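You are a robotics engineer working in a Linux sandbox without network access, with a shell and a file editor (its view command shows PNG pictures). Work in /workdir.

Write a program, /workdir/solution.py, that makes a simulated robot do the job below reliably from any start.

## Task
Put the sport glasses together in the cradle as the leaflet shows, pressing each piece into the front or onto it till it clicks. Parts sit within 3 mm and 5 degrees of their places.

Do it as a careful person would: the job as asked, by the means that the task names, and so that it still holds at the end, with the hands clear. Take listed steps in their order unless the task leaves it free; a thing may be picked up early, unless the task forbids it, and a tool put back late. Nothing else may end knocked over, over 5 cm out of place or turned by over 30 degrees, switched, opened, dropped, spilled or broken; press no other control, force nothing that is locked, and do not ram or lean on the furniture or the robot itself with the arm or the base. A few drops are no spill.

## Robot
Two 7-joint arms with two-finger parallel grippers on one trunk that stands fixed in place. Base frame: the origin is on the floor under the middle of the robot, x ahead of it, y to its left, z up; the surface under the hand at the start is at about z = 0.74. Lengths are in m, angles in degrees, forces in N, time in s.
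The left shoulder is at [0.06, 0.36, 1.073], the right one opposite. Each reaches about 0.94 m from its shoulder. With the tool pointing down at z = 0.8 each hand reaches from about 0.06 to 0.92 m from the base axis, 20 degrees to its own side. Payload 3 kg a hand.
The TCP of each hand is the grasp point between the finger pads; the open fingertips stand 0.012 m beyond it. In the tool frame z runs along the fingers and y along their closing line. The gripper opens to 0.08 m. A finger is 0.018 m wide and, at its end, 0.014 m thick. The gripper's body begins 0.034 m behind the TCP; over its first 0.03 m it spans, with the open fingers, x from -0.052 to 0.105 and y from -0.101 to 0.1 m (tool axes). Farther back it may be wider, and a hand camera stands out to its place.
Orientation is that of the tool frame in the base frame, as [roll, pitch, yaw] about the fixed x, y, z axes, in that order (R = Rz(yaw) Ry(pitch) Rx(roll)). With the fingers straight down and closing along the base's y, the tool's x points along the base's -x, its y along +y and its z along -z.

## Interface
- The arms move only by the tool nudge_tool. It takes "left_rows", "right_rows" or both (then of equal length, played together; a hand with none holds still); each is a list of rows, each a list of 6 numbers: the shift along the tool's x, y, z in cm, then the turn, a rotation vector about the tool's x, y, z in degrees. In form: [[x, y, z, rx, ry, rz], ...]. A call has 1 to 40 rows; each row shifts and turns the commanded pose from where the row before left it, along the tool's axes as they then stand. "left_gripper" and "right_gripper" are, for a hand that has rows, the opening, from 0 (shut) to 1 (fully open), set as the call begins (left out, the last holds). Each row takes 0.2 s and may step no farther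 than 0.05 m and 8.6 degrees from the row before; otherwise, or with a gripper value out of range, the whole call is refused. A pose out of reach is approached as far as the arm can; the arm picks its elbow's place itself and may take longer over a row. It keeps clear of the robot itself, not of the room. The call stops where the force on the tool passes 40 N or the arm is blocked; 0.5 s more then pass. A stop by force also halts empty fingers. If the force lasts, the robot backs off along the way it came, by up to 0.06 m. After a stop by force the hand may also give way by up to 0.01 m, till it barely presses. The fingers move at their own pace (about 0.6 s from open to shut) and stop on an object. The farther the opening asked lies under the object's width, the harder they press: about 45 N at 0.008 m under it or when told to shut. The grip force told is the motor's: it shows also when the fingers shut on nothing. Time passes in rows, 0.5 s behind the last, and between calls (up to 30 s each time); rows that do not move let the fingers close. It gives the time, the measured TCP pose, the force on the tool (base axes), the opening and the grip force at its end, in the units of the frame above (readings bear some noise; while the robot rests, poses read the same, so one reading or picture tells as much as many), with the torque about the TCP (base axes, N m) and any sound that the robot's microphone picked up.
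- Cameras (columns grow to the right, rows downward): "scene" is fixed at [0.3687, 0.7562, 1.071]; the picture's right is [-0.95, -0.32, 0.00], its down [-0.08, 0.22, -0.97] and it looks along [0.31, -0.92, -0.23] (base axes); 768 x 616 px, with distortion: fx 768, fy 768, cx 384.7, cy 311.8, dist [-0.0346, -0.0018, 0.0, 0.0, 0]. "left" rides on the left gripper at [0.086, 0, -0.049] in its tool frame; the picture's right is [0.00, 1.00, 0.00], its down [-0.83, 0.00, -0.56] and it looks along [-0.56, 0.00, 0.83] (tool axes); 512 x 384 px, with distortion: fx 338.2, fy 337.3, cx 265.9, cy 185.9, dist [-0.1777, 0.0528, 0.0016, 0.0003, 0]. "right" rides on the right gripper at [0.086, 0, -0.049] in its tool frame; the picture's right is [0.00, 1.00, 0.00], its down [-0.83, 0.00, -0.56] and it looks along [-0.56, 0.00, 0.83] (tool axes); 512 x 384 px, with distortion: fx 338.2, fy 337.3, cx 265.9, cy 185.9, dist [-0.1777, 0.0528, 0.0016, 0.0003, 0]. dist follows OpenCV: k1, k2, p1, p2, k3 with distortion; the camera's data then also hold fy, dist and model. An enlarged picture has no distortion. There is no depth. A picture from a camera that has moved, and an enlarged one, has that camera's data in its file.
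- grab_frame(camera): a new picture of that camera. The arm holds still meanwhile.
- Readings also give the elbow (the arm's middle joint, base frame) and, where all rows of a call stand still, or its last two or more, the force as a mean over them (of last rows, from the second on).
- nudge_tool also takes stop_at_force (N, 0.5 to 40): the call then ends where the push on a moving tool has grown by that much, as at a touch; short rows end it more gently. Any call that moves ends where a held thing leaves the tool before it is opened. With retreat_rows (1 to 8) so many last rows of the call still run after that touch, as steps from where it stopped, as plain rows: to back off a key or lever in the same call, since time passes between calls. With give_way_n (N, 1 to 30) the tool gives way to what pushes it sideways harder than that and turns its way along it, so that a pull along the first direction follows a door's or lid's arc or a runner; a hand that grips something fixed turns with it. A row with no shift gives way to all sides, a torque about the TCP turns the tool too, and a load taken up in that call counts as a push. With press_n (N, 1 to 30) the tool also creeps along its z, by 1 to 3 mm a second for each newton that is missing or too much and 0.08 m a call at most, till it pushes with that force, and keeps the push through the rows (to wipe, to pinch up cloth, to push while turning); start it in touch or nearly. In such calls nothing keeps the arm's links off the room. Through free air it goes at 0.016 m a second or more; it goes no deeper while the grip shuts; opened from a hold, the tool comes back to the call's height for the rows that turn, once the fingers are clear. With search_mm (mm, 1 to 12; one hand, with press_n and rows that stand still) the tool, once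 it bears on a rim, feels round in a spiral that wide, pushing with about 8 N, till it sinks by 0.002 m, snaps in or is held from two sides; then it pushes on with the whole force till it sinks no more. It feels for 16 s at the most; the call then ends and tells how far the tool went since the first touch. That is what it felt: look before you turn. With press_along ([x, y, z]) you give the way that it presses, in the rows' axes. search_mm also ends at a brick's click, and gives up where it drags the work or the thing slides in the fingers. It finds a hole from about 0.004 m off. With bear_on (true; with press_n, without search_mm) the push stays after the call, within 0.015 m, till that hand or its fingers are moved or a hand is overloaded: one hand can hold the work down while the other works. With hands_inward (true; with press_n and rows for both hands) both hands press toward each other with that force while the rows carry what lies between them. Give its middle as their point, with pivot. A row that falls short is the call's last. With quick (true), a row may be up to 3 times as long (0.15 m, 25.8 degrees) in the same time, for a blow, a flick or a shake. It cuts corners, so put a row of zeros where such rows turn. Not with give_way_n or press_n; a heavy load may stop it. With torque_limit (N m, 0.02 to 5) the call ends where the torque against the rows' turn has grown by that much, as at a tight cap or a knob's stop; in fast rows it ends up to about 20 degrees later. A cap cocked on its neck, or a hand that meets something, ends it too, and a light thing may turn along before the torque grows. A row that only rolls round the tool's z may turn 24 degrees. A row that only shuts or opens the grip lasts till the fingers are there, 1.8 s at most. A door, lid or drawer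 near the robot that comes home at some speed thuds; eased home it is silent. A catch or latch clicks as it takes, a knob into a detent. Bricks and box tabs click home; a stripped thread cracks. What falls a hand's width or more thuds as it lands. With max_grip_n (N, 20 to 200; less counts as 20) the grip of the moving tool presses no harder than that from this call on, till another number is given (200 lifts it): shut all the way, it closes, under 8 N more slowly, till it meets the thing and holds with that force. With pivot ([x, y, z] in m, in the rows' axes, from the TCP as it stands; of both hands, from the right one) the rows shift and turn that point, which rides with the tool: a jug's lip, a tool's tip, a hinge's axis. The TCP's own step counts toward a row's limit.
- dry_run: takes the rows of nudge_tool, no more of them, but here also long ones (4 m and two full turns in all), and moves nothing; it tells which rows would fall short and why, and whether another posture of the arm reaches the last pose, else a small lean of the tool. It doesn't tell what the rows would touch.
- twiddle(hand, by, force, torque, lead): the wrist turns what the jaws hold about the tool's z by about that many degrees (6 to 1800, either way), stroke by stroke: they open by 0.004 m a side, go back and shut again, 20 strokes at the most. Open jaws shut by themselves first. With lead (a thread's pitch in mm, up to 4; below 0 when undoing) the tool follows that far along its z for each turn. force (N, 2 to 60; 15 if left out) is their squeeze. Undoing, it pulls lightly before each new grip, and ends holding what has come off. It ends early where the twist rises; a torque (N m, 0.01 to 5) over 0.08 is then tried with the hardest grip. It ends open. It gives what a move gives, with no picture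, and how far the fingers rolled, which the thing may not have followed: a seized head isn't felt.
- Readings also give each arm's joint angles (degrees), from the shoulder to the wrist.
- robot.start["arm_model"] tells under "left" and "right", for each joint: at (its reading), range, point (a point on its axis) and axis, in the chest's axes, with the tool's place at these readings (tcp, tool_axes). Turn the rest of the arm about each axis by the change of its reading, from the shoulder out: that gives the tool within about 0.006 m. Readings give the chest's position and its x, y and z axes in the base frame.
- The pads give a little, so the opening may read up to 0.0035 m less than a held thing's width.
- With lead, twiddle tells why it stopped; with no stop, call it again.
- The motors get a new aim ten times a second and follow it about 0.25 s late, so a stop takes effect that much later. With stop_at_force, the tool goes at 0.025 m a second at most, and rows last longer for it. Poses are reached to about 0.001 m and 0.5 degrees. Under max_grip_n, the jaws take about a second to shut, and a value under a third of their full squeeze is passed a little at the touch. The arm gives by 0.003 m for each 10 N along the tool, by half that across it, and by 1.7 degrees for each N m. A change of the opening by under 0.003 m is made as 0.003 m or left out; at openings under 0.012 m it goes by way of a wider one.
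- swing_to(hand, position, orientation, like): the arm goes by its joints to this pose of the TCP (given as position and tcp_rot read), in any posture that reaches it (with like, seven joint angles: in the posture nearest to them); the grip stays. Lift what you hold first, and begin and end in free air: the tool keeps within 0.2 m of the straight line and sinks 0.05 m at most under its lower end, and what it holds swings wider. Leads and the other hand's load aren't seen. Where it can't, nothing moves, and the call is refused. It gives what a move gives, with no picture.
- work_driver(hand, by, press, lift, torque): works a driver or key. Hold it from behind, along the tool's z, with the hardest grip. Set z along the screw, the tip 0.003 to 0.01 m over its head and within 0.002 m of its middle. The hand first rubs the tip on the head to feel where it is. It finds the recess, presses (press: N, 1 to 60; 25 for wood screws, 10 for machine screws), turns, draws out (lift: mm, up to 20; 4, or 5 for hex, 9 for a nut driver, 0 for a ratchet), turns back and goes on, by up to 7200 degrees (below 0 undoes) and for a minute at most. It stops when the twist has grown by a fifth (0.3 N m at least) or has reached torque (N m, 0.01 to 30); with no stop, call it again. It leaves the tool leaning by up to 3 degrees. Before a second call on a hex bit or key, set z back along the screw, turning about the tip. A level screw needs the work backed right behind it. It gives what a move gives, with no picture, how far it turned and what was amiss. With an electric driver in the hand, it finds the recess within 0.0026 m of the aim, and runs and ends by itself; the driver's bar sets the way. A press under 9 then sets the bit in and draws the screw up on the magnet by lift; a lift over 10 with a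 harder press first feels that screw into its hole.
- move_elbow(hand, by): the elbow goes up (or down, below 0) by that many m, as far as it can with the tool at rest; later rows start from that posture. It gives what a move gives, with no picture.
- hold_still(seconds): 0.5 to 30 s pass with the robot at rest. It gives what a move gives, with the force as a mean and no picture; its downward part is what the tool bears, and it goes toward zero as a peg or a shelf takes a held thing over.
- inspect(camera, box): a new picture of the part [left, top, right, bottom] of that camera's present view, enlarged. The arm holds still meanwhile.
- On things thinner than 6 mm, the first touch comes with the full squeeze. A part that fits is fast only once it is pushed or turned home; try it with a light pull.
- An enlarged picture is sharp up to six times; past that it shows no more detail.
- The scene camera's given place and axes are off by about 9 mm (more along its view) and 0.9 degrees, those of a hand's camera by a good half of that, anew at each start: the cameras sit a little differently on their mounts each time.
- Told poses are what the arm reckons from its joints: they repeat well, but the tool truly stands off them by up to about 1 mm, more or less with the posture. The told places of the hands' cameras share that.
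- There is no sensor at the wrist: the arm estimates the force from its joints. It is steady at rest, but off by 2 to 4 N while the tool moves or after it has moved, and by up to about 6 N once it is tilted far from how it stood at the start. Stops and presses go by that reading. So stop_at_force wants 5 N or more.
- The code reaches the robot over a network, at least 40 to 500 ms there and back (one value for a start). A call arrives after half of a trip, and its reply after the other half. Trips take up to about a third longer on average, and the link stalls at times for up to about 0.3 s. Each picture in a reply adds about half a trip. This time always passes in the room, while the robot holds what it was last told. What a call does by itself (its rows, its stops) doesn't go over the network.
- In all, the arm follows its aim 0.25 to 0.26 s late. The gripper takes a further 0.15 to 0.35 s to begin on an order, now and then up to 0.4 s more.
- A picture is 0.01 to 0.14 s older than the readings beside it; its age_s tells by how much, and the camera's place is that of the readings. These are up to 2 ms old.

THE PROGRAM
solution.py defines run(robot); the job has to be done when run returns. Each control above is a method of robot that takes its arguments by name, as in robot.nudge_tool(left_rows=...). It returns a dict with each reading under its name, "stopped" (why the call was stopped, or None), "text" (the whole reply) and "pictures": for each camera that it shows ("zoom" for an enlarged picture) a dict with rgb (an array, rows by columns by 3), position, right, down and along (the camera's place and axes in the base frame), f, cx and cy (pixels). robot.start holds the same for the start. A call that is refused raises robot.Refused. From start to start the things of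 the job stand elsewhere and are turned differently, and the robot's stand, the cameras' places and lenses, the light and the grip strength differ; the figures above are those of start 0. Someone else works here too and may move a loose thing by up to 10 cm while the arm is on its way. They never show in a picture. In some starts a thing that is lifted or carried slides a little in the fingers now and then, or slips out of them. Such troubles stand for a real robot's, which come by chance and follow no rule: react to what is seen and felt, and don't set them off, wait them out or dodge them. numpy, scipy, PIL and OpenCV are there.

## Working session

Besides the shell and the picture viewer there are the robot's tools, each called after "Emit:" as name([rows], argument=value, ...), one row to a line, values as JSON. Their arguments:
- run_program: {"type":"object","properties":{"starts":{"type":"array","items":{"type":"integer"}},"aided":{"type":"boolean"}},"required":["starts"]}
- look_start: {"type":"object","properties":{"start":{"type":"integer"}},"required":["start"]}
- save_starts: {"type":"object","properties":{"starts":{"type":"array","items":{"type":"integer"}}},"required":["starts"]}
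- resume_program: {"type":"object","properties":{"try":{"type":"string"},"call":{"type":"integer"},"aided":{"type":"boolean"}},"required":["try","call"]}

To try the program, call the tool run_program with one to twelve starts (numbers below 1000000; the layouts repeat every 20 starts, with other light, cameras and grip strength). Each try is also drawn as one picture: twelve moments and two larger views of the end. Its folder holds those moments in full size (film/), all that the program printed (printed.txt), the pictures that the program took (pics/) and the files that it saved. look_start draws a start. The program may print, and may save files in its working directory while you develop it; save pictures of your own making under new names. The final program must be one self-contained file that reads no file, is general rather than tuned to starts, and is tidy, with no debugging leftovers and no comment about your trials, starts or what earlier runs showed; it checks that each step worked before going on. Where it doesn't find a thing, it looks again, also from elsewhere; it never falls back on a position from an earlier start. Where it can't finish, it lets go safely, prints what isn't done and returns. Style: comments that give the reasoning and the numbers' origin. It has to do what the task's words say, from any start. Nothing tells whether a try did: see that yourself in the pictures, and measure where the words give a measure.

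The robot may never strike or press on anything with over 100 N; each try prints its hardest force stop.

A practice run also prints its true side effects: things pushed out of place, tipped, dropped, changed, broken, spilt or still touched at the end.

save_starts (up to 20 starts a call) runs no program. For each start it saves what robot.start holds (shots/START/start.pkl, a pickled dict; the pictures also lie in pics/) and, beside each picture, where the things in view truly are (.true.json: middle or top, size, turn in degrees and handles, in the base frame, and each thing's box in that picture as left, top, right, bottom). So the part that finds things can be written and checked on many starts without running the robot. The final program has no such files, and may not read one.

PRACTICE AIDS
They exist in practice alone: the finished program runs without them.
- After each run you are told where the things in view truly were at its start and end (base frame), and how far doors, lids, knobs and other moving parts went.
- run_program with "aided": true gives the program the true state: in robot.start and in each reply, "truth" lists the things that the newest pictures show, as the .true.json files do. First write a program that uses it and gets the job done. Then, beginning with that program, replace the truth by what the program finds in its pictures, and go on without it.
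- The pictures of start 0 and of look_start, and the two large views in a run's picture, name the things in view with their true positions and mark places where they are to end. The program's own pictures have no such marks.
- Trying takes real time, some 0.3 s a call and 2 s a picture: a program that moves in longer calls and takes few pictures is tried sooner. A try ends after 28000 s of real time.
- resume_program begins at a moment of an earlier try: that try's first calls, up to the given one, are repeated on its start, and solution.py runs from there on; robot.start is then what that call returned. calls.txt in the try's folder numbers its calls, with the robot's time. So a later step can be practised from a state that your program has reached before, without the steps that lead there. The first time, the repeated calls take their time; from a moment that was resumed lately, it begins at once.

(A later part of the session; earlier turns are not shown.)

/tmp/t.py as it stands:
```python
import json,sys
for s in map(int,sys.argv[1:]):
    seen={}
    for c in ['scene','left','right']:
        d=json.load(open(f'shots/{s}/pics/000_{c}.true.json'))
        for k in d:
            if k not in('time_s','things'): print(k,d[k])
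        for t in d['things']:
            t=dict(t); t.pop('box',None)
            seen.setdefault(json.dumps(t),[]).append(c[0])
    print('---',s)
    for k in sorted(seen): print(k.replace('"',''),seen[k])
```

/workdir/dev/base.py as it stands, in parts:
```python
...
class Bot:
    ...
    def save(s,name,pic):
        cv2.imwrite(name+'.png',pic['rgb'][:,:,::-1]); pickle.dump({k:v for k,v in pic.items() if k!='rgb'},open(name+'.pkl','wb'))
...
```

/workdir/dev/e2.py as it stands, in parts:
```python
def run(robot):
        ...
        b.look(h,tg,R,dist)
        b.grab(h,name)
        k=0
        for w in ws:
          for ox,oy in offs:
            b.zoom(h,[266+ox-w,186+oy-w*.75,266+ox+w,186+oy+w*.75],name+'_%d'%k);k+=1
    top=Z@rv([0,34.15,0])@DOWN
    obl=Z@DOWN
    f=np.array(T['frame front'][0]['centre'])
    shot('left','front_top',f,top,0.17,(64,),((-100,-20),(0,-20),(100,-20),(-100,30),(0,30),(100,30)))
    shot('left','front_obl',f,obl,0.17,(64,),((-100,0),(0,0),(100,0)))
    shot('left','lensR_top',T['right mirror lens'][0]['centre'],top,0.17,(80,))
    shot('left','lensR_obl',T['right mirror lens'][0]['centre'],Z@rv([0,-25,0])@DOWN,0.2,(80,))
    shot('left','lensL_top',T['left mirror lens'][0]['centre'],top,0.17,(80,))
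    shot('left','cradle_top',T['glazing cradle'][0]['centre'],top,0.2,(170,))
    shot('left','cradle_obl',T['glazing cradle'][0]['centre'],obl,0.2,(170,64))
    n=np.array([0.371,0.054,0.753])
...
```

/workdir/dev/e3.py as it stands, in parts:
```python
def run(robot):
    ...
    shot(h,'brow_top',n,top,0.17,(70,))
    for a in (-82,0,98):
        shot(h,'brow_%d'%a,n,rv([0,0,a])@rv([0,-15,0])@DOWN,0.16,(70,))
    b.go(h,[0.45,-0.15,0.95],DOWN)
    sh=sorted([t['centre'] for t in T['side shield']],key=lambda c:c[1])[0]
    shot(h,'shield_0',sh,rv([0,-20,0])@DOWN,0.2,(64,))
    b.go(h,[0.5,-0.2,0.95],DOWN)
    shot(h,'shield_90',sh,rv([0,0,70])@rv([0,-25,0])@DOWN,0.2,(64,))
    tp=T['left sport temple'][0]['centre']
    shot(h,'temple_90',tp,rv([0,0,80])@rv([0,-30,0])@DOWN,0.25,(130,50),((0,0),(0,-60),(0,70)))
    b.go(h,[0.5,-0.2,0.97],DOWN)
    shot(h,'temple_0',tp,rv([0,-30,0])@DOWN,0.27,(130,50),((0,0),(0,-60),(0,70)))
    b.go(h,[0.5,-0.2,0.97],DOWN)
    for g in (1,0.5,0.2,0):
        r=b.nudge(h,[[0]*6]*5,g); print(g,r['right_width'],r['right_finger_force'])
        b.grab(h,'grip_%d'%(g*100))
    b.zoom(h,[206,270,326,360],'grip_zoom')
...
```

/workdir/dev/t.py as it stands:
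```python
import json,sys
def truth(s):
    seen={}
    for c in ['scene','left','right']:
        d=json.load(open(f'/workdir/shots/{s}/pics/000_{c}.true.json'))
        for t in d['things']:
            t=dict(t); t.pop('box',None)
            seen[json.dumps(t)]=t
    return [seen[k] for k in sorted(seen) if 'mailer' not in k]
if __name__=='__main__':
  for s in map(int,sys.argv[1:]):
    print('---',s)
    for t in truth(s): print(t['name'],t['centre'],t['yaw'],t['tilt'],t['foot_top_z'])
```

View /workdir/v/m.png

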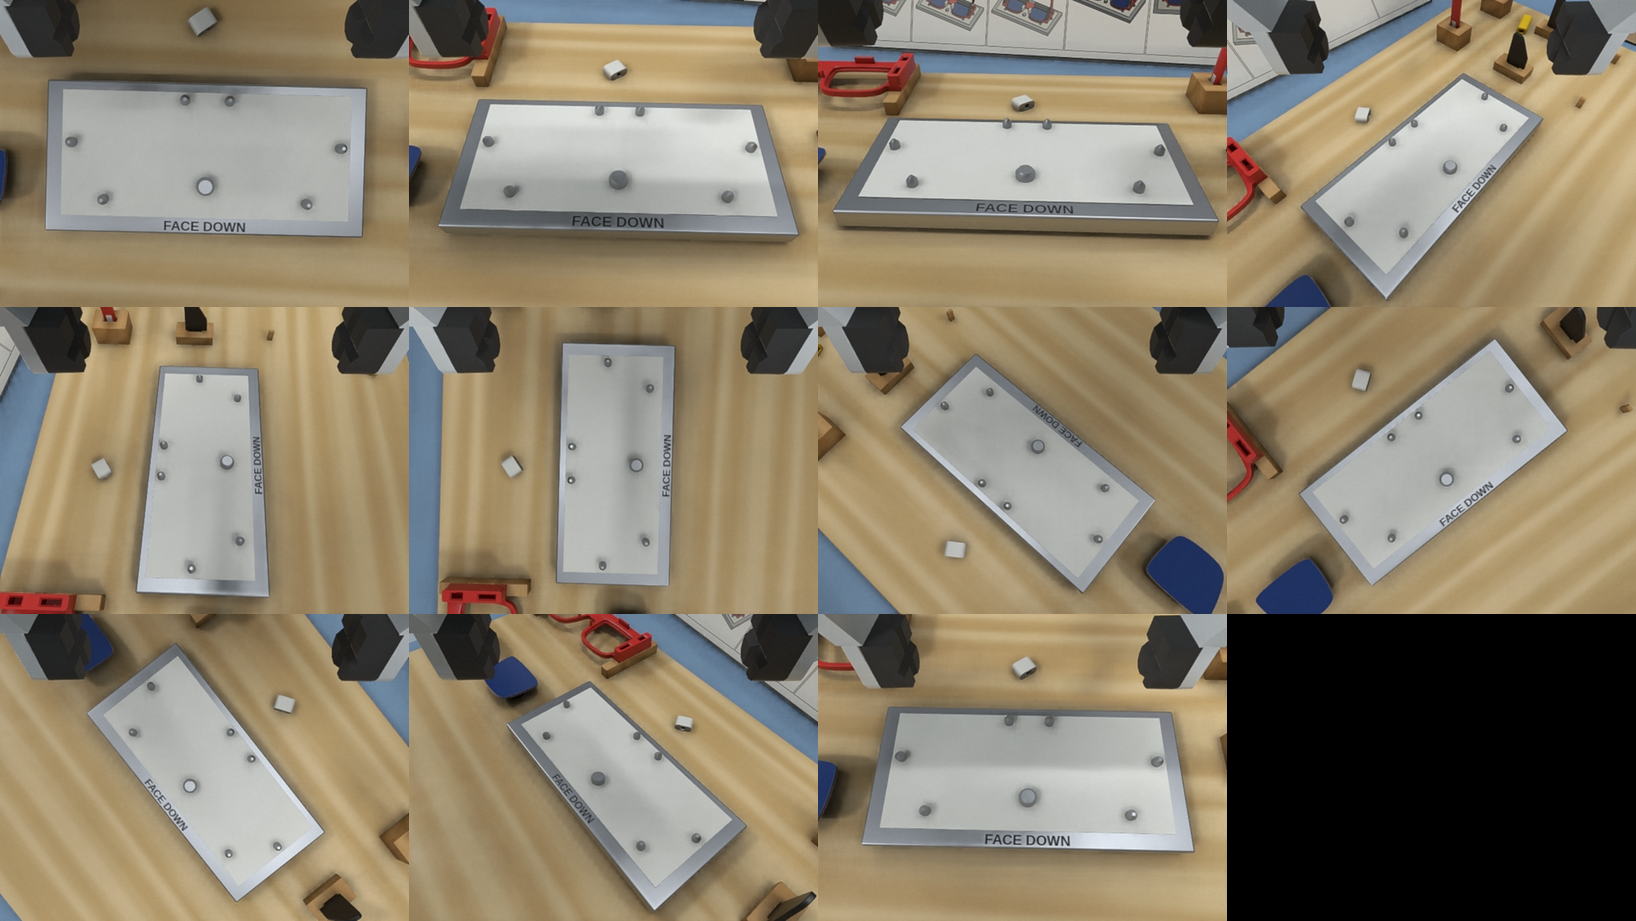

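```bash
cd /workdir; cat > dev/core.py <<'E'
import itertools

import cv2
import numpy as np
from scipy.optimize import least_squares
from scipy.spatial.transform import Rotation


# ---------------------------------------------------------------- geometry
# Lengths are in mm and angles in degrees; a pose is a 4 x 4 matrix.

def shift(x=0.0, y=0.0, z=0.0):
    T = np.eye(4)
    T[:3, 3] = x, y, z
    return T


def turn(x=0.0, y=0.0, z=0.0):
    """The turn by a rotation vector."""
    T = np.eye(4)
    T[:3, :3] = cv2.Rodrigues(np.radians([float(x), float(y), float(z)]))[0]
    return T


def pose_of(position, axes):
    T = shift(*position)
    T[:3, :3] = axes[:3, :3]
    return T


def small(six):
    """A pose from three shifts and three turns."""
    return pose_of(six[:3], turn(*six[3:6]))


def inv(T):
    return pose_of(-T[:3, :3].T @ T[:3, 3], T[:3, :3].T)


def apply(T, points):
    return np.asarray(points, float) @ T[:3, :3].T + T[:3, 3]


def rotvec(T):
    return Rotation.from_matrix(T[:3, :3]).as_rotvec(degrees=True)


def gap(A, B):
    """How far two poses are apart: (mm, degrees)."""
    D = inv(A) @ B
    return np.linalg.norm(D[:3, 3]), np.linalg.norm(rotvec(D))


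def heading(direction):
    return np.degrees(np.arctan2(direction[1], direction[0]))


def rectangle(x0, x1, y0, y1, z):
    return np.array([[x0, y0, z], [x1, y0, z], [x1, y1, z], [x0, y1, z]], float)


def block(x0, x1, y0, y1, z0, z1):
    return np.vstack([rectangle(x0, x1, y0, y1, z0), rectangle(x0, x1, y0, y1, z1)])


def rounded_block(size, radius):
    """Corners of a block round its middle, with the edges along z rounded."""
    a, b, c = np.array(size) / 2
    arc = np.radians(np.linspace(0, 90, 7))
    quarter = np.c_[a - radius + radius * np.cos(arc), b - radius + radius * np.sin(arc), c + 0 * arc]
    return np.vstack([quarter * signs for signs in itertools.product((1, -1), repeat=3)])


# ---------------------------------------------------------------- pictures

class View:
    """A picture with its camera. `mount` is where the camera truly sits, seen from its told place."""

    def __init__(self, picture, mount):
        self.rgb = picture["rgb"].astype(np.float32)
        axes = np.column_stack([picture["right"], picture["down"], picture["along"]])
        self.told = pose_of(np.asarray(picture["position"]) * 1000, Rotation.from_matrix(axes).as_matrix())
        self.pose = self.told @ mount
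        self.focus = np.array([picture["f"], picture.get("fy", picture["f"])], float)
        self.centre = np.array([picture["cx"], picture["cy"]], float)
        self.dist = picture.get("dist")
        self.hidden = np.zeros(self.rgb.shape[:2], np.uint8)
        self.maps = {}

    def project(self, points, pose=None):
        p = apply(inv(self.pose if pose is None else pose), points)
        xy = p[..., :2] / np.maximum(p[..., 2:], 1.0)
        if self.dist is not None:
            k1, k2, p1, p2, k3 = self.dist
            x, y = xy[..., 0], xy[..., 1]
            r2 = x * x + y * y
            radial = 1 + r2 * (k1 + r2 * (k2 + r2 * k3))
            xy = np.stack([x * radial + 2 * p1 * x * y + p2 * (r2 + 2 * x * x),
                           y * radial + p1 * (r2 + 2 * y * y) + 2 * p2 * x * y], -1)
        return xy * self.focus + self.centre

    def scale(self, point):
        """Pixels to the mm at a point."""
        return self.focus[0] / apply(inv(self.pose), point)[2]

    def map(self, feature):
        if feature not in self.maps:
            self.maps[feature] = feature(cv2.GaussianBlur(self.rgb, (0, 0), 0.8)).astype(np.float32)
        return self.maps[feature]

    def hide(self, corners, margin=4):
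        """Rule out what lies behind a convex body, such as a finger."""
        hull = cv2.convexHull(np.clip(self.project(corners), -2e4, 2e4).astype(np.int32))
        cv2.fillConvexPoly(self.hidden, hull, 1)
        cv2.polylines(self.hidden, [hull], True, 1, 2 * int(margin) + 1)

    def shows(self, pixels):
        return sample(self.hidden, pixels, outside=1) == 0


def sample(image, pixels, outside=0):
    flat = np.clip(pixels, -2e4, 2e4).astype(np.float32).reshape(len(pixels), -1, 2)
    values = cv2.remap(image, flat, None, cv2.INTER_LINEAR, borderValue=outside)
    return values.reshape(pixels.shape[:-1] + image.shape[2:])


def silhouette(view, T, corners):
    """The loop of a convex body's corners that forms its outline in a view."""
    pixels = view.project(apply(T, corners)).astype(np.float32)
    return corners[cv2.convexHull(pixels, returnPoints=False).ravel()]


def find_edges(view, T, loop, feature, reach, least):
    """Look across a closed loop of the model, up to `reach` pixels either way, for where the
    feature falls outward most steeply. Gives the loop's points, their outward normals in the
    picture, the pixels found and whether the fall there is at least `least`."""
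    ends = np.vstack([loop, loop[:1]])
    pixels = view.project(apply(T, ends))
    steps = np.diff(pixels, axis=0)
    length = np.linalg.norm(steps, axis=1) + 1e-9
    start = np.r_[0, np.cumsum(length)]
    at = np.linspace(0, start[-1], int(np.clip(start[-1] / 4, 8, 500)), endpoint=False) + 1e-6
    side = np.searchsorted(start, at) - 1
    points = ends[side] + (ends[side + 1] - ends[side]) * ((at - start[side]) / length[side])[:, None]
    along = steps[side] / length[side, None]
    clockwise = np.sign(np.sum(pixels[:-1, 0] * pixels[1:, 1] - pixels[1:, 0] * pixels[:-1, 1]))
    normals = clockwise * np.c_[along[:, 1], -along[:, 0]]
    middle = view.project(apply(T, points))

    offsets = np.arange(-np.ceil(reach) - 2, np.ceil(reach) + 2.1, 0.5)
    line = middle[:, None] + normals[:, None] * offsets[:, None]
    profile = np.mean([sample(view.map(feature), line + along[:, None] * k) for k in (-1.5, 0, 1.5)], 0)
    shown = view.shows(line)
    fall = np.where(shown[:, :-6] & shown[:, 6:], profile[:, :-6] - profile[:, 6:], 0)
    offsets = offsets[3:-3]
    best = 1 + np.argmax((fall * (1 - 0.4 * (offsets / offsets[-1]) ** 2))[:, 1:-1], axis=1)
    rows = np.arange(len(best))
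    before, peak, after = fall[rows, best - 1], fall[rows, best], fall[rows, best + 1]
    fine = np.clip(0.5 * (after - before) / np.maximum(2 * peak - before - after, 1e-6), -1, 1)
    found = middle + normals * (offsets[best] + 0.5 * fine)[:, None]
    keep = shown[:, len(offsets) // 2 - 3:len(offsets) // 2 + 10].all(1)
    return points[keep], normals[keep], found[keep], peak[keep] >= least
E
cat > dev/cal_off.py <<'E'
import sys,glob,pickle; sys.path.insert(0,'/workdir/dev')
from core import *
np.set_printoptions(precision=3,suppress=True,linewidth=200)
def load(n,mount=np.eye(4)):
    p=pickle.load(open(n+'.pkl','rb')); p['rgb']=cv2.imread(n+'.png')[:,:,::-1]; return View(p,mount)
def grey(c): return (c[...,2]-c[...,0])/(c.sum(-1)+20)
def lum(c): return np.log(c.sum(-1)+20)
def calib(V,K,h=10.):
    x=np.zeros(18); x[12:]=[-85,85,-36,40,h,0]
    def parts(x):
        return K@small(x[:6]),small(x[6:12])
    for reach in (25,15,8,4,3,2,2):
        T,M=parts(x); obs=[]
        for v in V:
            v.pose=v.told@M
            p,n,f,ok=find_edges(v,T,silhouette(v,T,block(-95,95,-45,45,0,x[16])),grey,reach,0.03)
            p=p/[1,1,x[16]]
            obs.append((v,0,p[ok],n[ok],f[ok]))
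            if reach<5:
                p,n,f,ok=find_edges(v,T,rectangle(*x[12:16],x[16]+x[17]),lum,reach,0.12)
                p=(p-[x[12],x[14],0])/[x[13]-x[12],x[15]-x[14],x[16]+x[17]]
                obs.append((v,1,p[ok],n[ok],f[ok]))
        def res(x,split=False):
            T,M=parts(x); r=[]
            for v,k,p,n,f in obs:
                q=p*[1,1,x[16]] if k==0 else p*[x[13]-x[12],x[15]-x[14],x[16]+x[17]]+[x[12],x[14],0]
                r.append(((v.project(apply(T,q),v.told@M)-f)*n).sum(1))
            return r if split else np.concatenate(r+[(x[12:]-[-85,85,-36,40,h,0])*0.1])
        x=least_squares(res,x,loss='cauchy',f_scale=max(0.4,reach/5)).x
    return x,parts(x),[(len(r),round(float(np.median(np.abs(r))),2)) for r in res(x,True) if len(r)],obs
if __name__=='__main__':
    V=[load(f[:-4]) for f in sorted(glob.glob('/workdir/runs/007_start6/cal*.png'))]
    K=shift(619,93,749)@turn(z=-91.4)
    x,(T,M),r,obs=calib(V,K); print(x,r)
    # per view pose correction
    for v in V:
        def res(d):
            r=[]
            for w,k,p,n,f in obs:
                if w is v:
                    q=p*[1,1,x[16]] if k==0 else p*[x[13]-x[12],x[15]-x[14],x[16]+x[17]]+[x[12],x[14],0]
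                    r.append(((v.project(apply(T@small(d),q))-f)*n).sum(1))
            return np.concatenate(r)
        s=least_squares(res,np.zeros(6),loss='cauchy',f_scale=0.3); print(s.x,np.median(np.abs(s.fun)))
    for sub in ([0,1,5,9],[2,3,6,8],[0,2,4,10],[1,5,6,7]):
        print(sub,calib([V[i] for i in sub],K)[0])
E
time python3 dev/cal_off.py
```

```text
[  0.583  -0.305  11.046  -0.148  -0.1     0.076   2.136   5.349  -1.17    0.578  -0.025  -0.257 -85.383  85.229 -35.248  39.107  -0.062   2.042] [(292, 0.31), (95, 0.14), (286, 0.23), (243, 0.15), (278, 0.15), (236, 0.12), (209, 0.33), (148, 0.32), (215, 0.29), (105, 0.15), (221, 0.16), (49, 0.33), (220, 0.28), (81, 0.17), (231, 0.24), (9, 2.51), (222, 0.26), (73, 0.62), (211, 0.17), (172, 0.33), (281, 0.18), (187, 0.15)]
[ 0.129 -0.097  0.19   0.7    0.24  -0.012] 0.21802307592155143
[-0.053  0.105 -0.029 -0.077  0.04   0.054] 0.13337816718776618
[ 0.158  0.097 -0.125  0.076  0.042  0.054] 0.09541520181036224
[ 0.263 -0.058  0.093 -0.387 -0.096 -0.088] 0.13385954203516404
[-0.179  0.051 -0.181  0.141 -0.381 -0.042] 0.1446494665205025
[-0.108 -0.044  0.25   0.494 -0.16   0.035] 0.16879529251250364
[ 0.062 -0.198  0.268  0.943 -0.148 -0.002] 0.15325558018007163
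[-0.025 -0.214 -0.206  1.62  -0.02   0.001] 0.1673478584166901
[ 0.443 -0.148 -0.191  0.244  0.109 -0.03 ] 0.1954687613394375
[ 0.033  0.025  0.301 -0.514 -0.031  0.029] 0.14677702329465644
[-0.009 -0.042  0.29  -0.334  0.195  0.029] 0.14036491558244724
[0, 1, 5, 9] [  0.352  -0.24   10.709  -0.084  -0.132   0.082   2.672   5.723  -0.555   0.664  -0.137  -0.264 -85.041  85.084 -35.056  38.971   1.188   1.175]
[2, 3, 6, 8] [  0.716  -0.445  11.086  -0.13   -0.262   0.388   1.244   5.585  -1.425   0.627   0.196  -0.571 -85.271  85.298 -35.16   39.211   0.111   1.886]
[0, 2, 4, 10] [  0.516  -0.214  10.856  -0.186   0.023  -0.202   1.846   5.618  -0.799   0.644   0.028   0.032 -85.205  85.178 -35.243  38.987   0.153   1.959]
[1, 5, 6, 7] [  0.509  -0.435  10.983   0.043  -0.25    0.329   2.414   5.113  -1.058   0.534  -0.098  -0.524 -85.164  85.129 -35.169  38.996   0.893   1.304]
real	0m3.345s
user	0m5.605s
sys	0m0.184s
```

```bash
cd /workdir; cat > dev/cal_off.py <<'E'
import sys,glob,pickle; sys.path.insert(0,'/workdir/dev')
from core import *
np.set_printoptions(precision=3,suppress=True,linewidth=200)
def load(n,mount=np.eye(4)):
    p=pickle.load(open(n+'.pkl','rb')); p['rgb']=cv2.imread(n+'.png')[:,:,::-1]; return View(p,mount)
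def grey(c): return (c[...,2]-c[...,0])/(c.sum(-1)+20)
def lum(c): return c.mean(-1)/200
X0=np.array([-85,85,-35,39,11,1,0,0])
def calib(V,K,wo=0.3):
    x=np.zeros(20); x[12:]=X0
    def parts(x):
        return K@small(x[:6]),small(x[6:12])
    def pts(x,k,p):
        return p*[1+x[18]/95,1+x[18]/45,1] if k==0 else p*[x[13]-x[12],x[15]-x[14],11+x[17]]+[x[12],x[14],0]
    for reach in (25,15,8,4,3,2,2):
        T,M=parts(x); obs=[]
        for v in V:
            v.pose=v.told@M
            p,n,f,ok=find_edges(v,T,rectangle(-95,95,-45,45,11),grey,reach,0.03)
            obs.append((v,0,p[ok],n[ok],f[ok]))
            if reach<5:
                p,n,f,ok=find_edges(v,T,rectangle(*x[12:16],11+x[17]),lum,reach,0.1)
                p=(p-[x[12],x[14],0])/[x[13]-x[12],x[15]-x[14],11+x[17]]
                obs.append((v,1,p[ok],n[ok],f[ok]))
        def res(x,split=False):
            T,M=parts(x); r=[]
            for v,k,p,n,f in obs:
                q=v.project(apply(T,pts(x,k,p)),v.told@M); q=(q-v.centre)*(1+x[19]/100)+v.centre
                r.append(((q-f)*n).sum(1)*(1 if k or split else wo))
            return r if split else np.concatenate(r+[(x[12:]-X0)*[.1,.1,.1,.1,.1,.1,.1,FW]])
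        x=least_squares(res,x,loss='cauchy',f_scale=max(0.3,reach/8)).x
    return x,parts(x),[(len(r),round(float(np.median(np.abs(r))),2)) for r in res(x,True) if len(r)],obs,pts
FW=100
if __name__=='__main__':
    V=[load(f[:-4]) for f in sorted(glob.glob('/workdir/runs/007_start6/cal*.png'))]
    K=shift(619,93,749)@turn(z=-91.4)
    x,(T,M),r,obs,pts=calib(V,K); print(x,r)
    pickle.dump((T,M),open('/workdir/dev/cal6L.pkl','wb'))
    for v in V:
        def res(d):
            r=[]
            for w,k,p,n,f in obs:
                if w is v:
                    r.append(((v.project(apply(T@small(d),pts(x,k,p)))-f)*n).sum(1)*(1 if k else .3))
            return np.concatenate(r)
        s=least_squares(res,np.zeros(6),loss='cauchy',f_scale=0.3); print(s.x,np.median(np.abs(s.fun)))
    for sub in ([0,1,5,9],[2,3,6,8],[0,2,4,10],[1,5,6,7],[1,2,3,4,9,10]):
        print(sub,calib([V[i] for i in sub],K)[0])
    FW=0.1; print(calib(V,K)[0])
E
time python3 dev/cal_off.py; python3 -c "
from PIL import Image
a=Image.open('runs/007_start6/cal02.png').rotate(180).crop((10,140,170,300)).resize((640,640),Image.BICUBIC);b=Image.open('runs/007_start6/cal10.png').rotate(180).crop((40,170,200,330)).resize((640,640),Image.BICUBIC)
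W=Image.new('RGB',(1280,640));W.paste(a,(0,0));W.paste(b,(640,0));W.save('v/m.png')"
```

```text
[  0.545  -0.338  -0.001  -0.125  -0.026   0.003   1.669   5.556  -0.834   0.631   0.083  -0.162 -84.747  84.708 -34.898  38.839  11.      1.984  -0.4     0.478] [(293, 0.2), (95, 0.13), (286, 0.21), (241, 0.13), (277, 0.16), (233, 0.12), (209, 0.27), (147, 0.17), (216, 0.19), (103, 0.11), (221, 0.18), (37, 0.17), (221, 0.18), (80, 0.24), (231, 0.12), (222, 0.26), (67, 0.47), (211, 0.17), (173, 0.21), (282, 0.16), (186, 0.13)]
[ 0.011  0.008  1.13   0.081  0.1   -0.032] 0.04901517250047993
[ 0.019 -0.411  0.709  0.025  0.115  0.103] 0.06718613640079495
[ 0.163 -0.671  0.47   0.039  0.073  0.085] 0.05572646493944566
[-0.06  -0.405  0.878 -0.061 -0.072 -0.044] 0.06746356623393529
[-0.418  0.065  1.15   0.298 -0.016 -0.05 ] 0.04486195045675221
[-0.064 -0.003  1.405  0.149 -0.096 -0.014] 0.0545274133934909
[ 0.014  0.139  1.24   0.4   -0.184 -0.061] 0.049952771896549245
[-0.178  0.017  1.473  0.083  0.023 -0.044] 0.02194942619505334
[ 0.346 -0.139  1.001 -0.021 -0.032 -0.058] 0.03302237393732635
[ 0.448 -0.209  0.874 -0.113  0.024  0.026] 0.0732694613233198
[-0.027 -0.267  0.845  0.032  0.129  0.006] 0.04468041687439722
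[0, 1, 5, 9] [  0.416  -0.19    0.095  -0.142  -0.016   0.022   2.166   5.81   -0.098   0.67   -0.013  -0.162 -84.851  84.805 -34.939  38.869  11.      1.944  -0.318   0.   ]
[2, 3, 6, 8] [  0.796  -0.482   0.069  -0.129  -0.244   0.341   1.228   5.553  -0.468   0.635   0.191  -0.539 -84.879  84.866 -34.954  38.963  11.      1.961  -0.279   0.   ]
[0, 2, 4, 10] [  0.514  -0.302  -0.08   -0.179   0.051  -0.245   1.71    5.667  -0.015   0.67    0.056   0.069 -84.831  84.799 -35.01   38.818  11.      2.003  -0.298   0.   ]
[1, 5, 6, 7] [  0.575  -0.433   1.086  -0.303  -0.182   0.229   2.533   6.474  -1.219   0.777  -0.124  -0.422 -84.919  84.817 -35.089  38.851  11.      1.949  -0.283   0.   ]
[1, 2, 3, 4, 9, 10] [  0.489  -0.281  -0.22   -0.198   0.051  -0.02    1.482   5.807  -0.009   0.727   0.142  -0.087 -84.862  84.851 -34.949  38.887  11.      1.984  -0.337   0.   ]
[  0.544  -0.338  -0.002  -0.124  -0.027   0.003   1.681   5.556  -0.889   0.63    0.08   -0.161 -84.748  84.703 -34.897  38.836  11.      1.986  -0.403   0.508]
real	0m4.823s
user	0m9.036s
sys	0m0.131s
```

View /workdir/v/m.png

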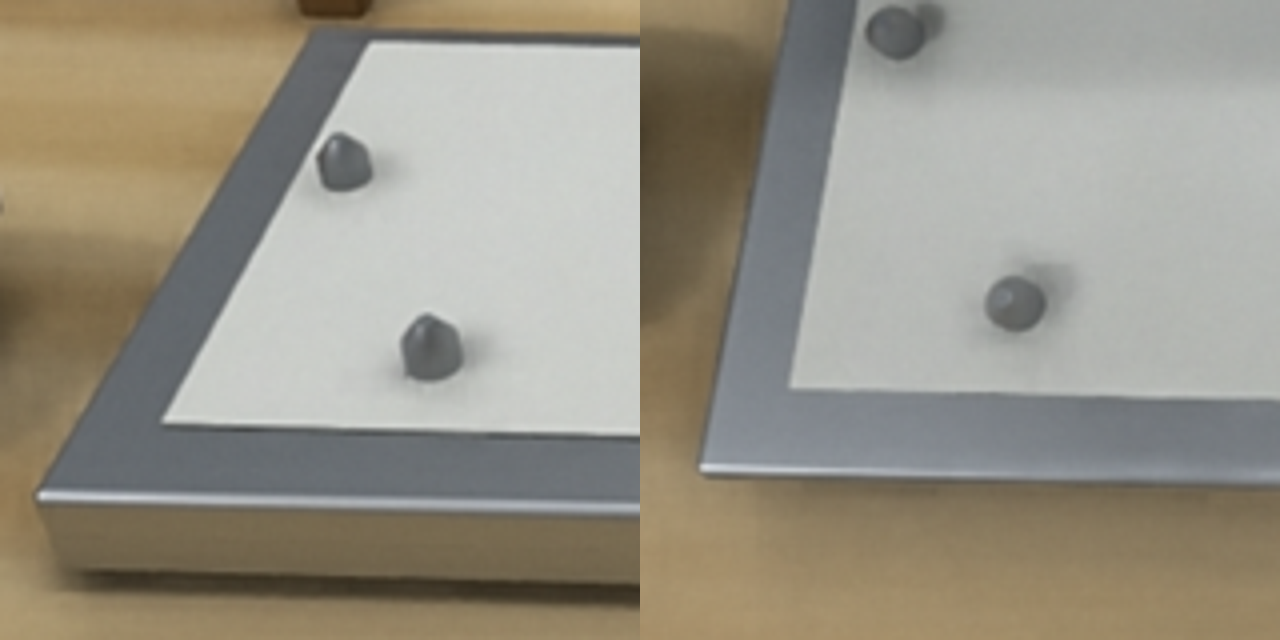

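```bash
cd /workdir; cat > dev/cal2.py <<'E'
from cal_off import *
import re
V=[load(f[:-4]) for f in sorted(glob.glob('/workdir/runs/007_start6/cal*.png'))]
L=[l for l in open('/workdir/runs/007_start6/log.txt') if l.startswith('[ 0.08')]
rel=[]
for l in L:
    a=np.array([float(x) for x in re.findall(r'-?\d+\.\d*(?:e[-+]\d+)?',l)])
    al,ri=a[3:6],a[6:9]
    rel.append(pose_of(a[:3]*1000,Rotation.from_matrix(np.c_[ri,np.cross(al,ri),al]).as_matrix()))
tcp=[v.told@inv(r) for v,r in zip(V,rel)]
# model: told cam = rot(w)*tcp_R*mountR ; pos = tcp_p + d + ..
def res(x):
    r=[]
    for v,t in zip(V,tcp):
        P=pose_of(t[:3,3]+x[9:12],turn(*x[6:9])@t)@rel[0]@small(x[:6]); D=inv(P)@v.told
        r+=list(D[:3,3])+list(rotvec(D)*2)
    return np.array(r)
s=least_squares(res,np.zeros(12)); print(s.x,s.fun.reshape(-1,6).std(0))
K=shift(619,93,749)@turn(z=-91.4)
x,(T,M),r,obs,pts=calib(V,K)
O=[(V.index(v),pts(np.r_[np.zeros(12),-84.85,84.85,-34.9,38.9,11,2,0,0],1,p),n,f) for v,k,p,n,f in obs if k==1 and len(p)>30]
for name,base,free in (('cam',[v.told for v in V],[]),('cam f',[v.told for v in V],[15]),('cam w',[v.told for v in V],[12,13,14]),('cam w f',[v.told for v in V],[12,13,14,15]),('tcp',[t@rel[0] for t in tcp],[]),('tcp f',[t@rel[0] for t in tcp],[15])):
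    idx=list(range(12))+free
    def res(y):
        x=np.zeros(16); x[idx]=y; r=[]
        for i,p,n,f in O:
            v=V[i]; P=pose_of(base[i][:3,3],turn(*x[12:15])@base[i])@small(x[6:12])
            q=v.project(apply(K@small(x[:6]),p),P); q=(q-v.centre)*(1+x[15]/100)+v.centre
            r.append(((q-f)*n).sum(1))
        return np.concatenate(r)
    s=least_squares(res,np.r_[x[:12],np.zeros(len(free))],loss='soft_l1',f_scale=0.5); print(name,s.x,np.abs(s.fun).mean())
E
cd dev; python3 cal2.py
```

```text
[-0.251 -0.113  0.051 -0.084  0.128  0.068 -0.103  0.082  0.001 -0.021  0.016 -0.03 ] [0.07  0.081 0.104 0.053 0.055 0.082]
cam [ 0.551 -0.368 -0.034 -0.103 -0.019  0.157  1.265  5.633 -0.172  0.664  0.197 -0.269] 0.2262172958195604
cam f [ 0.55  -0.361 -0.035 -0.102 -0.026  0.186  1.206  5.589 -0.923  0.646  0.212 -0.294  0.38 ] 0.22543757850941318
cam w [ 0.181 -0.042  0.2    0.007  0.012  0.3    1.597  5.771 -0.309  0.678  0.095 -0.345  0.086 -0.083  0.106] 0.20295826127472896
cam w f [ 0.188 -0.05   0.189  0.003  0.008  0.315  1.548  5.738 -0.788  0.667  0.107 -0.357  0.084 -0.08   0.104  0.245] 0.20223331691345864
tcp [ 0.227 -0.048  0.308 -0.003  0.07   0.02   1.767  5.724 -0.31   0.59   0.159 -0.114] 0.20986515946596423
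tcp f [ 0.228 -0.045  0.307 -0.004  0.068  0.03   1.738  5.71  -0.566  0.585  0.166 -0.122  0.131] 0.20968402023181423
```

```bash
cd /workdir
cat > dev/rect0.py <<'E'
from cal_off import *
from t import truth
def kit(s):
    T={}
    for t in truth(s%20): T.setdefault(t['name'],[]).append(t)
    f=np.array(T['frame front'][0]['centre'][:2])*1000; d=np.array(T['left sport temple'][0]['centre'][:2])*1000-f
    a=heading(d)+np.degrees(np.arctan2(6.5,395))
    return shift(*f,749)@turn(z=a)@shift(172.5,-99.5)
if __name__=='__main__':
  out=[]
  for s in range(20):
    d=pickle.load(open(f'/workdir/shots/{s}/start.pkl','rb')); K=kit(s)
    u,v=np.meshgrid(np.arange(-450,450,2.),np.arange(330,-330,-2.))
    P=apply(K,np.stack([u,v,0*u-9],-1)); im=np.zeros(u.shape+(3,),np.float32)
    for c in ('scene','right','left'):
        V=View(d['pictures'][c],np.eye(4)); px=V.project(P); ok=V.shows(px)
        im[ok]=sample(V.rgb,px)[ok]
    im=im.astype(np.uint8)
    for y in (150,200,250,-200,-250): im[(330-y)//2,::4]=(255,0,255)
    for x in (-300,-350,300,350): im[::4,(x+450)//2]=(255,0,255)
    cv2.putText(im,str(s),(5,20),0,0.7,(255,0,0),2); out.append(im)
    print(s,K[:2,3].round(),[(t['name'][0],)+tuple(int(x) for x in apply(inv(K),np.array(t['centre'])*1000)[:2]) for t in truth(s) if t['name'][-3:] in('pad','rip')])
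  cv2.imwrite('/workdir/v/m.png',np.vstack([np.hstack(out[i:i+4]) for i in range(0,20,4)])[:,:,::-1])
E
cd dev; python3 rect0.py
```

```text
0 [690.  38.] [('b', 60, -94), ('b', -185, -98), ('e', 269, -138), ('e', 163, -25), ('n', -50, 113), ('n', -8, 156)]
1 [707.  79.] [('b', -51, -95), ('b', 82, -77), ('e', 161, -215), ('e', 210, -167), ('n', 3, -207), ('n', -221, -192)]
2 [672.  23.] [('b', 45, -186), ('b', 156, -172), ('e', 170, -81), ('e', 165, 129), ('n', 85, -113), ('n', -183, 5)]
3 [581. -16.] [('b', 1, -119), ('b', 94, 120), ('e', 92, -171), ('e', 312, 76), ('n', 55, -76), ('n', -274, 41)]
4 [532.  97.] [('b', 312, -106), ('b', 117, 90), ('e', 123, -202), ('e', 276, 98), ('n', 48, -159), ('n', 91, 156)]
5 [619. -43.] [('b', 58, -96), ('b', 84, 90), ('e', -65, -89), ('e', 222, 130), ('n', -261, -76), ('n', 35, 140)]
6 [619.  93.] [('b', 272, -181), ('b', 257, -109), ('e', 114, -156), ('e', 219, 47), ('n', -113, -186), ('n', -4, 83)]
7 [679.  45.] [('b', 157, -85), ('b', 353, -76), ('e', 206, 14), ('e', -34, 65), ('n', 25, -79), ('n', 86, 71)]
8 [600.  69.] [('b', -53, -99), ('b', 88, 115), ('e', -51, 96), ('e', 235, 191), ('n', 146, -85), ('n', -190, -12)]
9 [577. -46.] [('b', 204, -105), ('b', 195, 10), ('e', -89, -116), ('e', 303, 39), ('n', -91, -157), ('n', -32, 66)]
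10 [558. -34.] [('b', 149, -168), ('b', 324, 54), ('e', 295, -149), ('e', 124, 154), ('n', -106, -96), ('n', -199, 32)]
11 [696.  61.] [('b', 327, 99), ('b', 324, 154), ('e', -103, -69), ('e', 25, 125), ('n', -217, -169), ('n', -10, 85)]
12 [616.  73.] [('b', -72, -125), ('b', 177, -16), ('e', 258, 5), ('e', -24, 102), ('n', -192, -135), ('n', -184, 22)]
13 [649. -86.] [('b', 258, -214), ('b', 125, 169), ('e', -72, -80), ('e', -12, 107), ('n', -220, -201), ('n', -129, -76)]
14 [650. 115.] [('b', -90, -92), ('b', 313, -121), ('e', 38, -137), ('e', -27, 132), ('n', -230, -81), ('n', -198, 23)]
15 [714.  89.] [('b', -154, -67), ('b', 164, 39), ('e', -53, 70), ('e', 303, 112), ('n', 21, -140), ('n', -272, -75)]
16 [688.  53.] [('b', 60, -198), ('b', 328, -131), ('e', -82, -90), ('e', 5, 74), ('n', -182, -212), ('n', 64, -130)]
17 [684.  66.] [('b', 255, -68), ('b', 2, 80), ('e', -110, -198), ('e', 107, -160), ('n', -142, -214), ('n', 81, -139)]
18 [591. -32.] [('b', -110, -176), ('b', 196, 51), ('e', 179, -186), ('e', 103, 150), ('n', -184, -209), ('n', -221, -186)]
19 [592. -41.] [('b', 295, -159), ('b', -2, 157), ('e', 157, -207), ('e', 24, -129), ('n', -111, -218), ('n', -191, -75)]
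```

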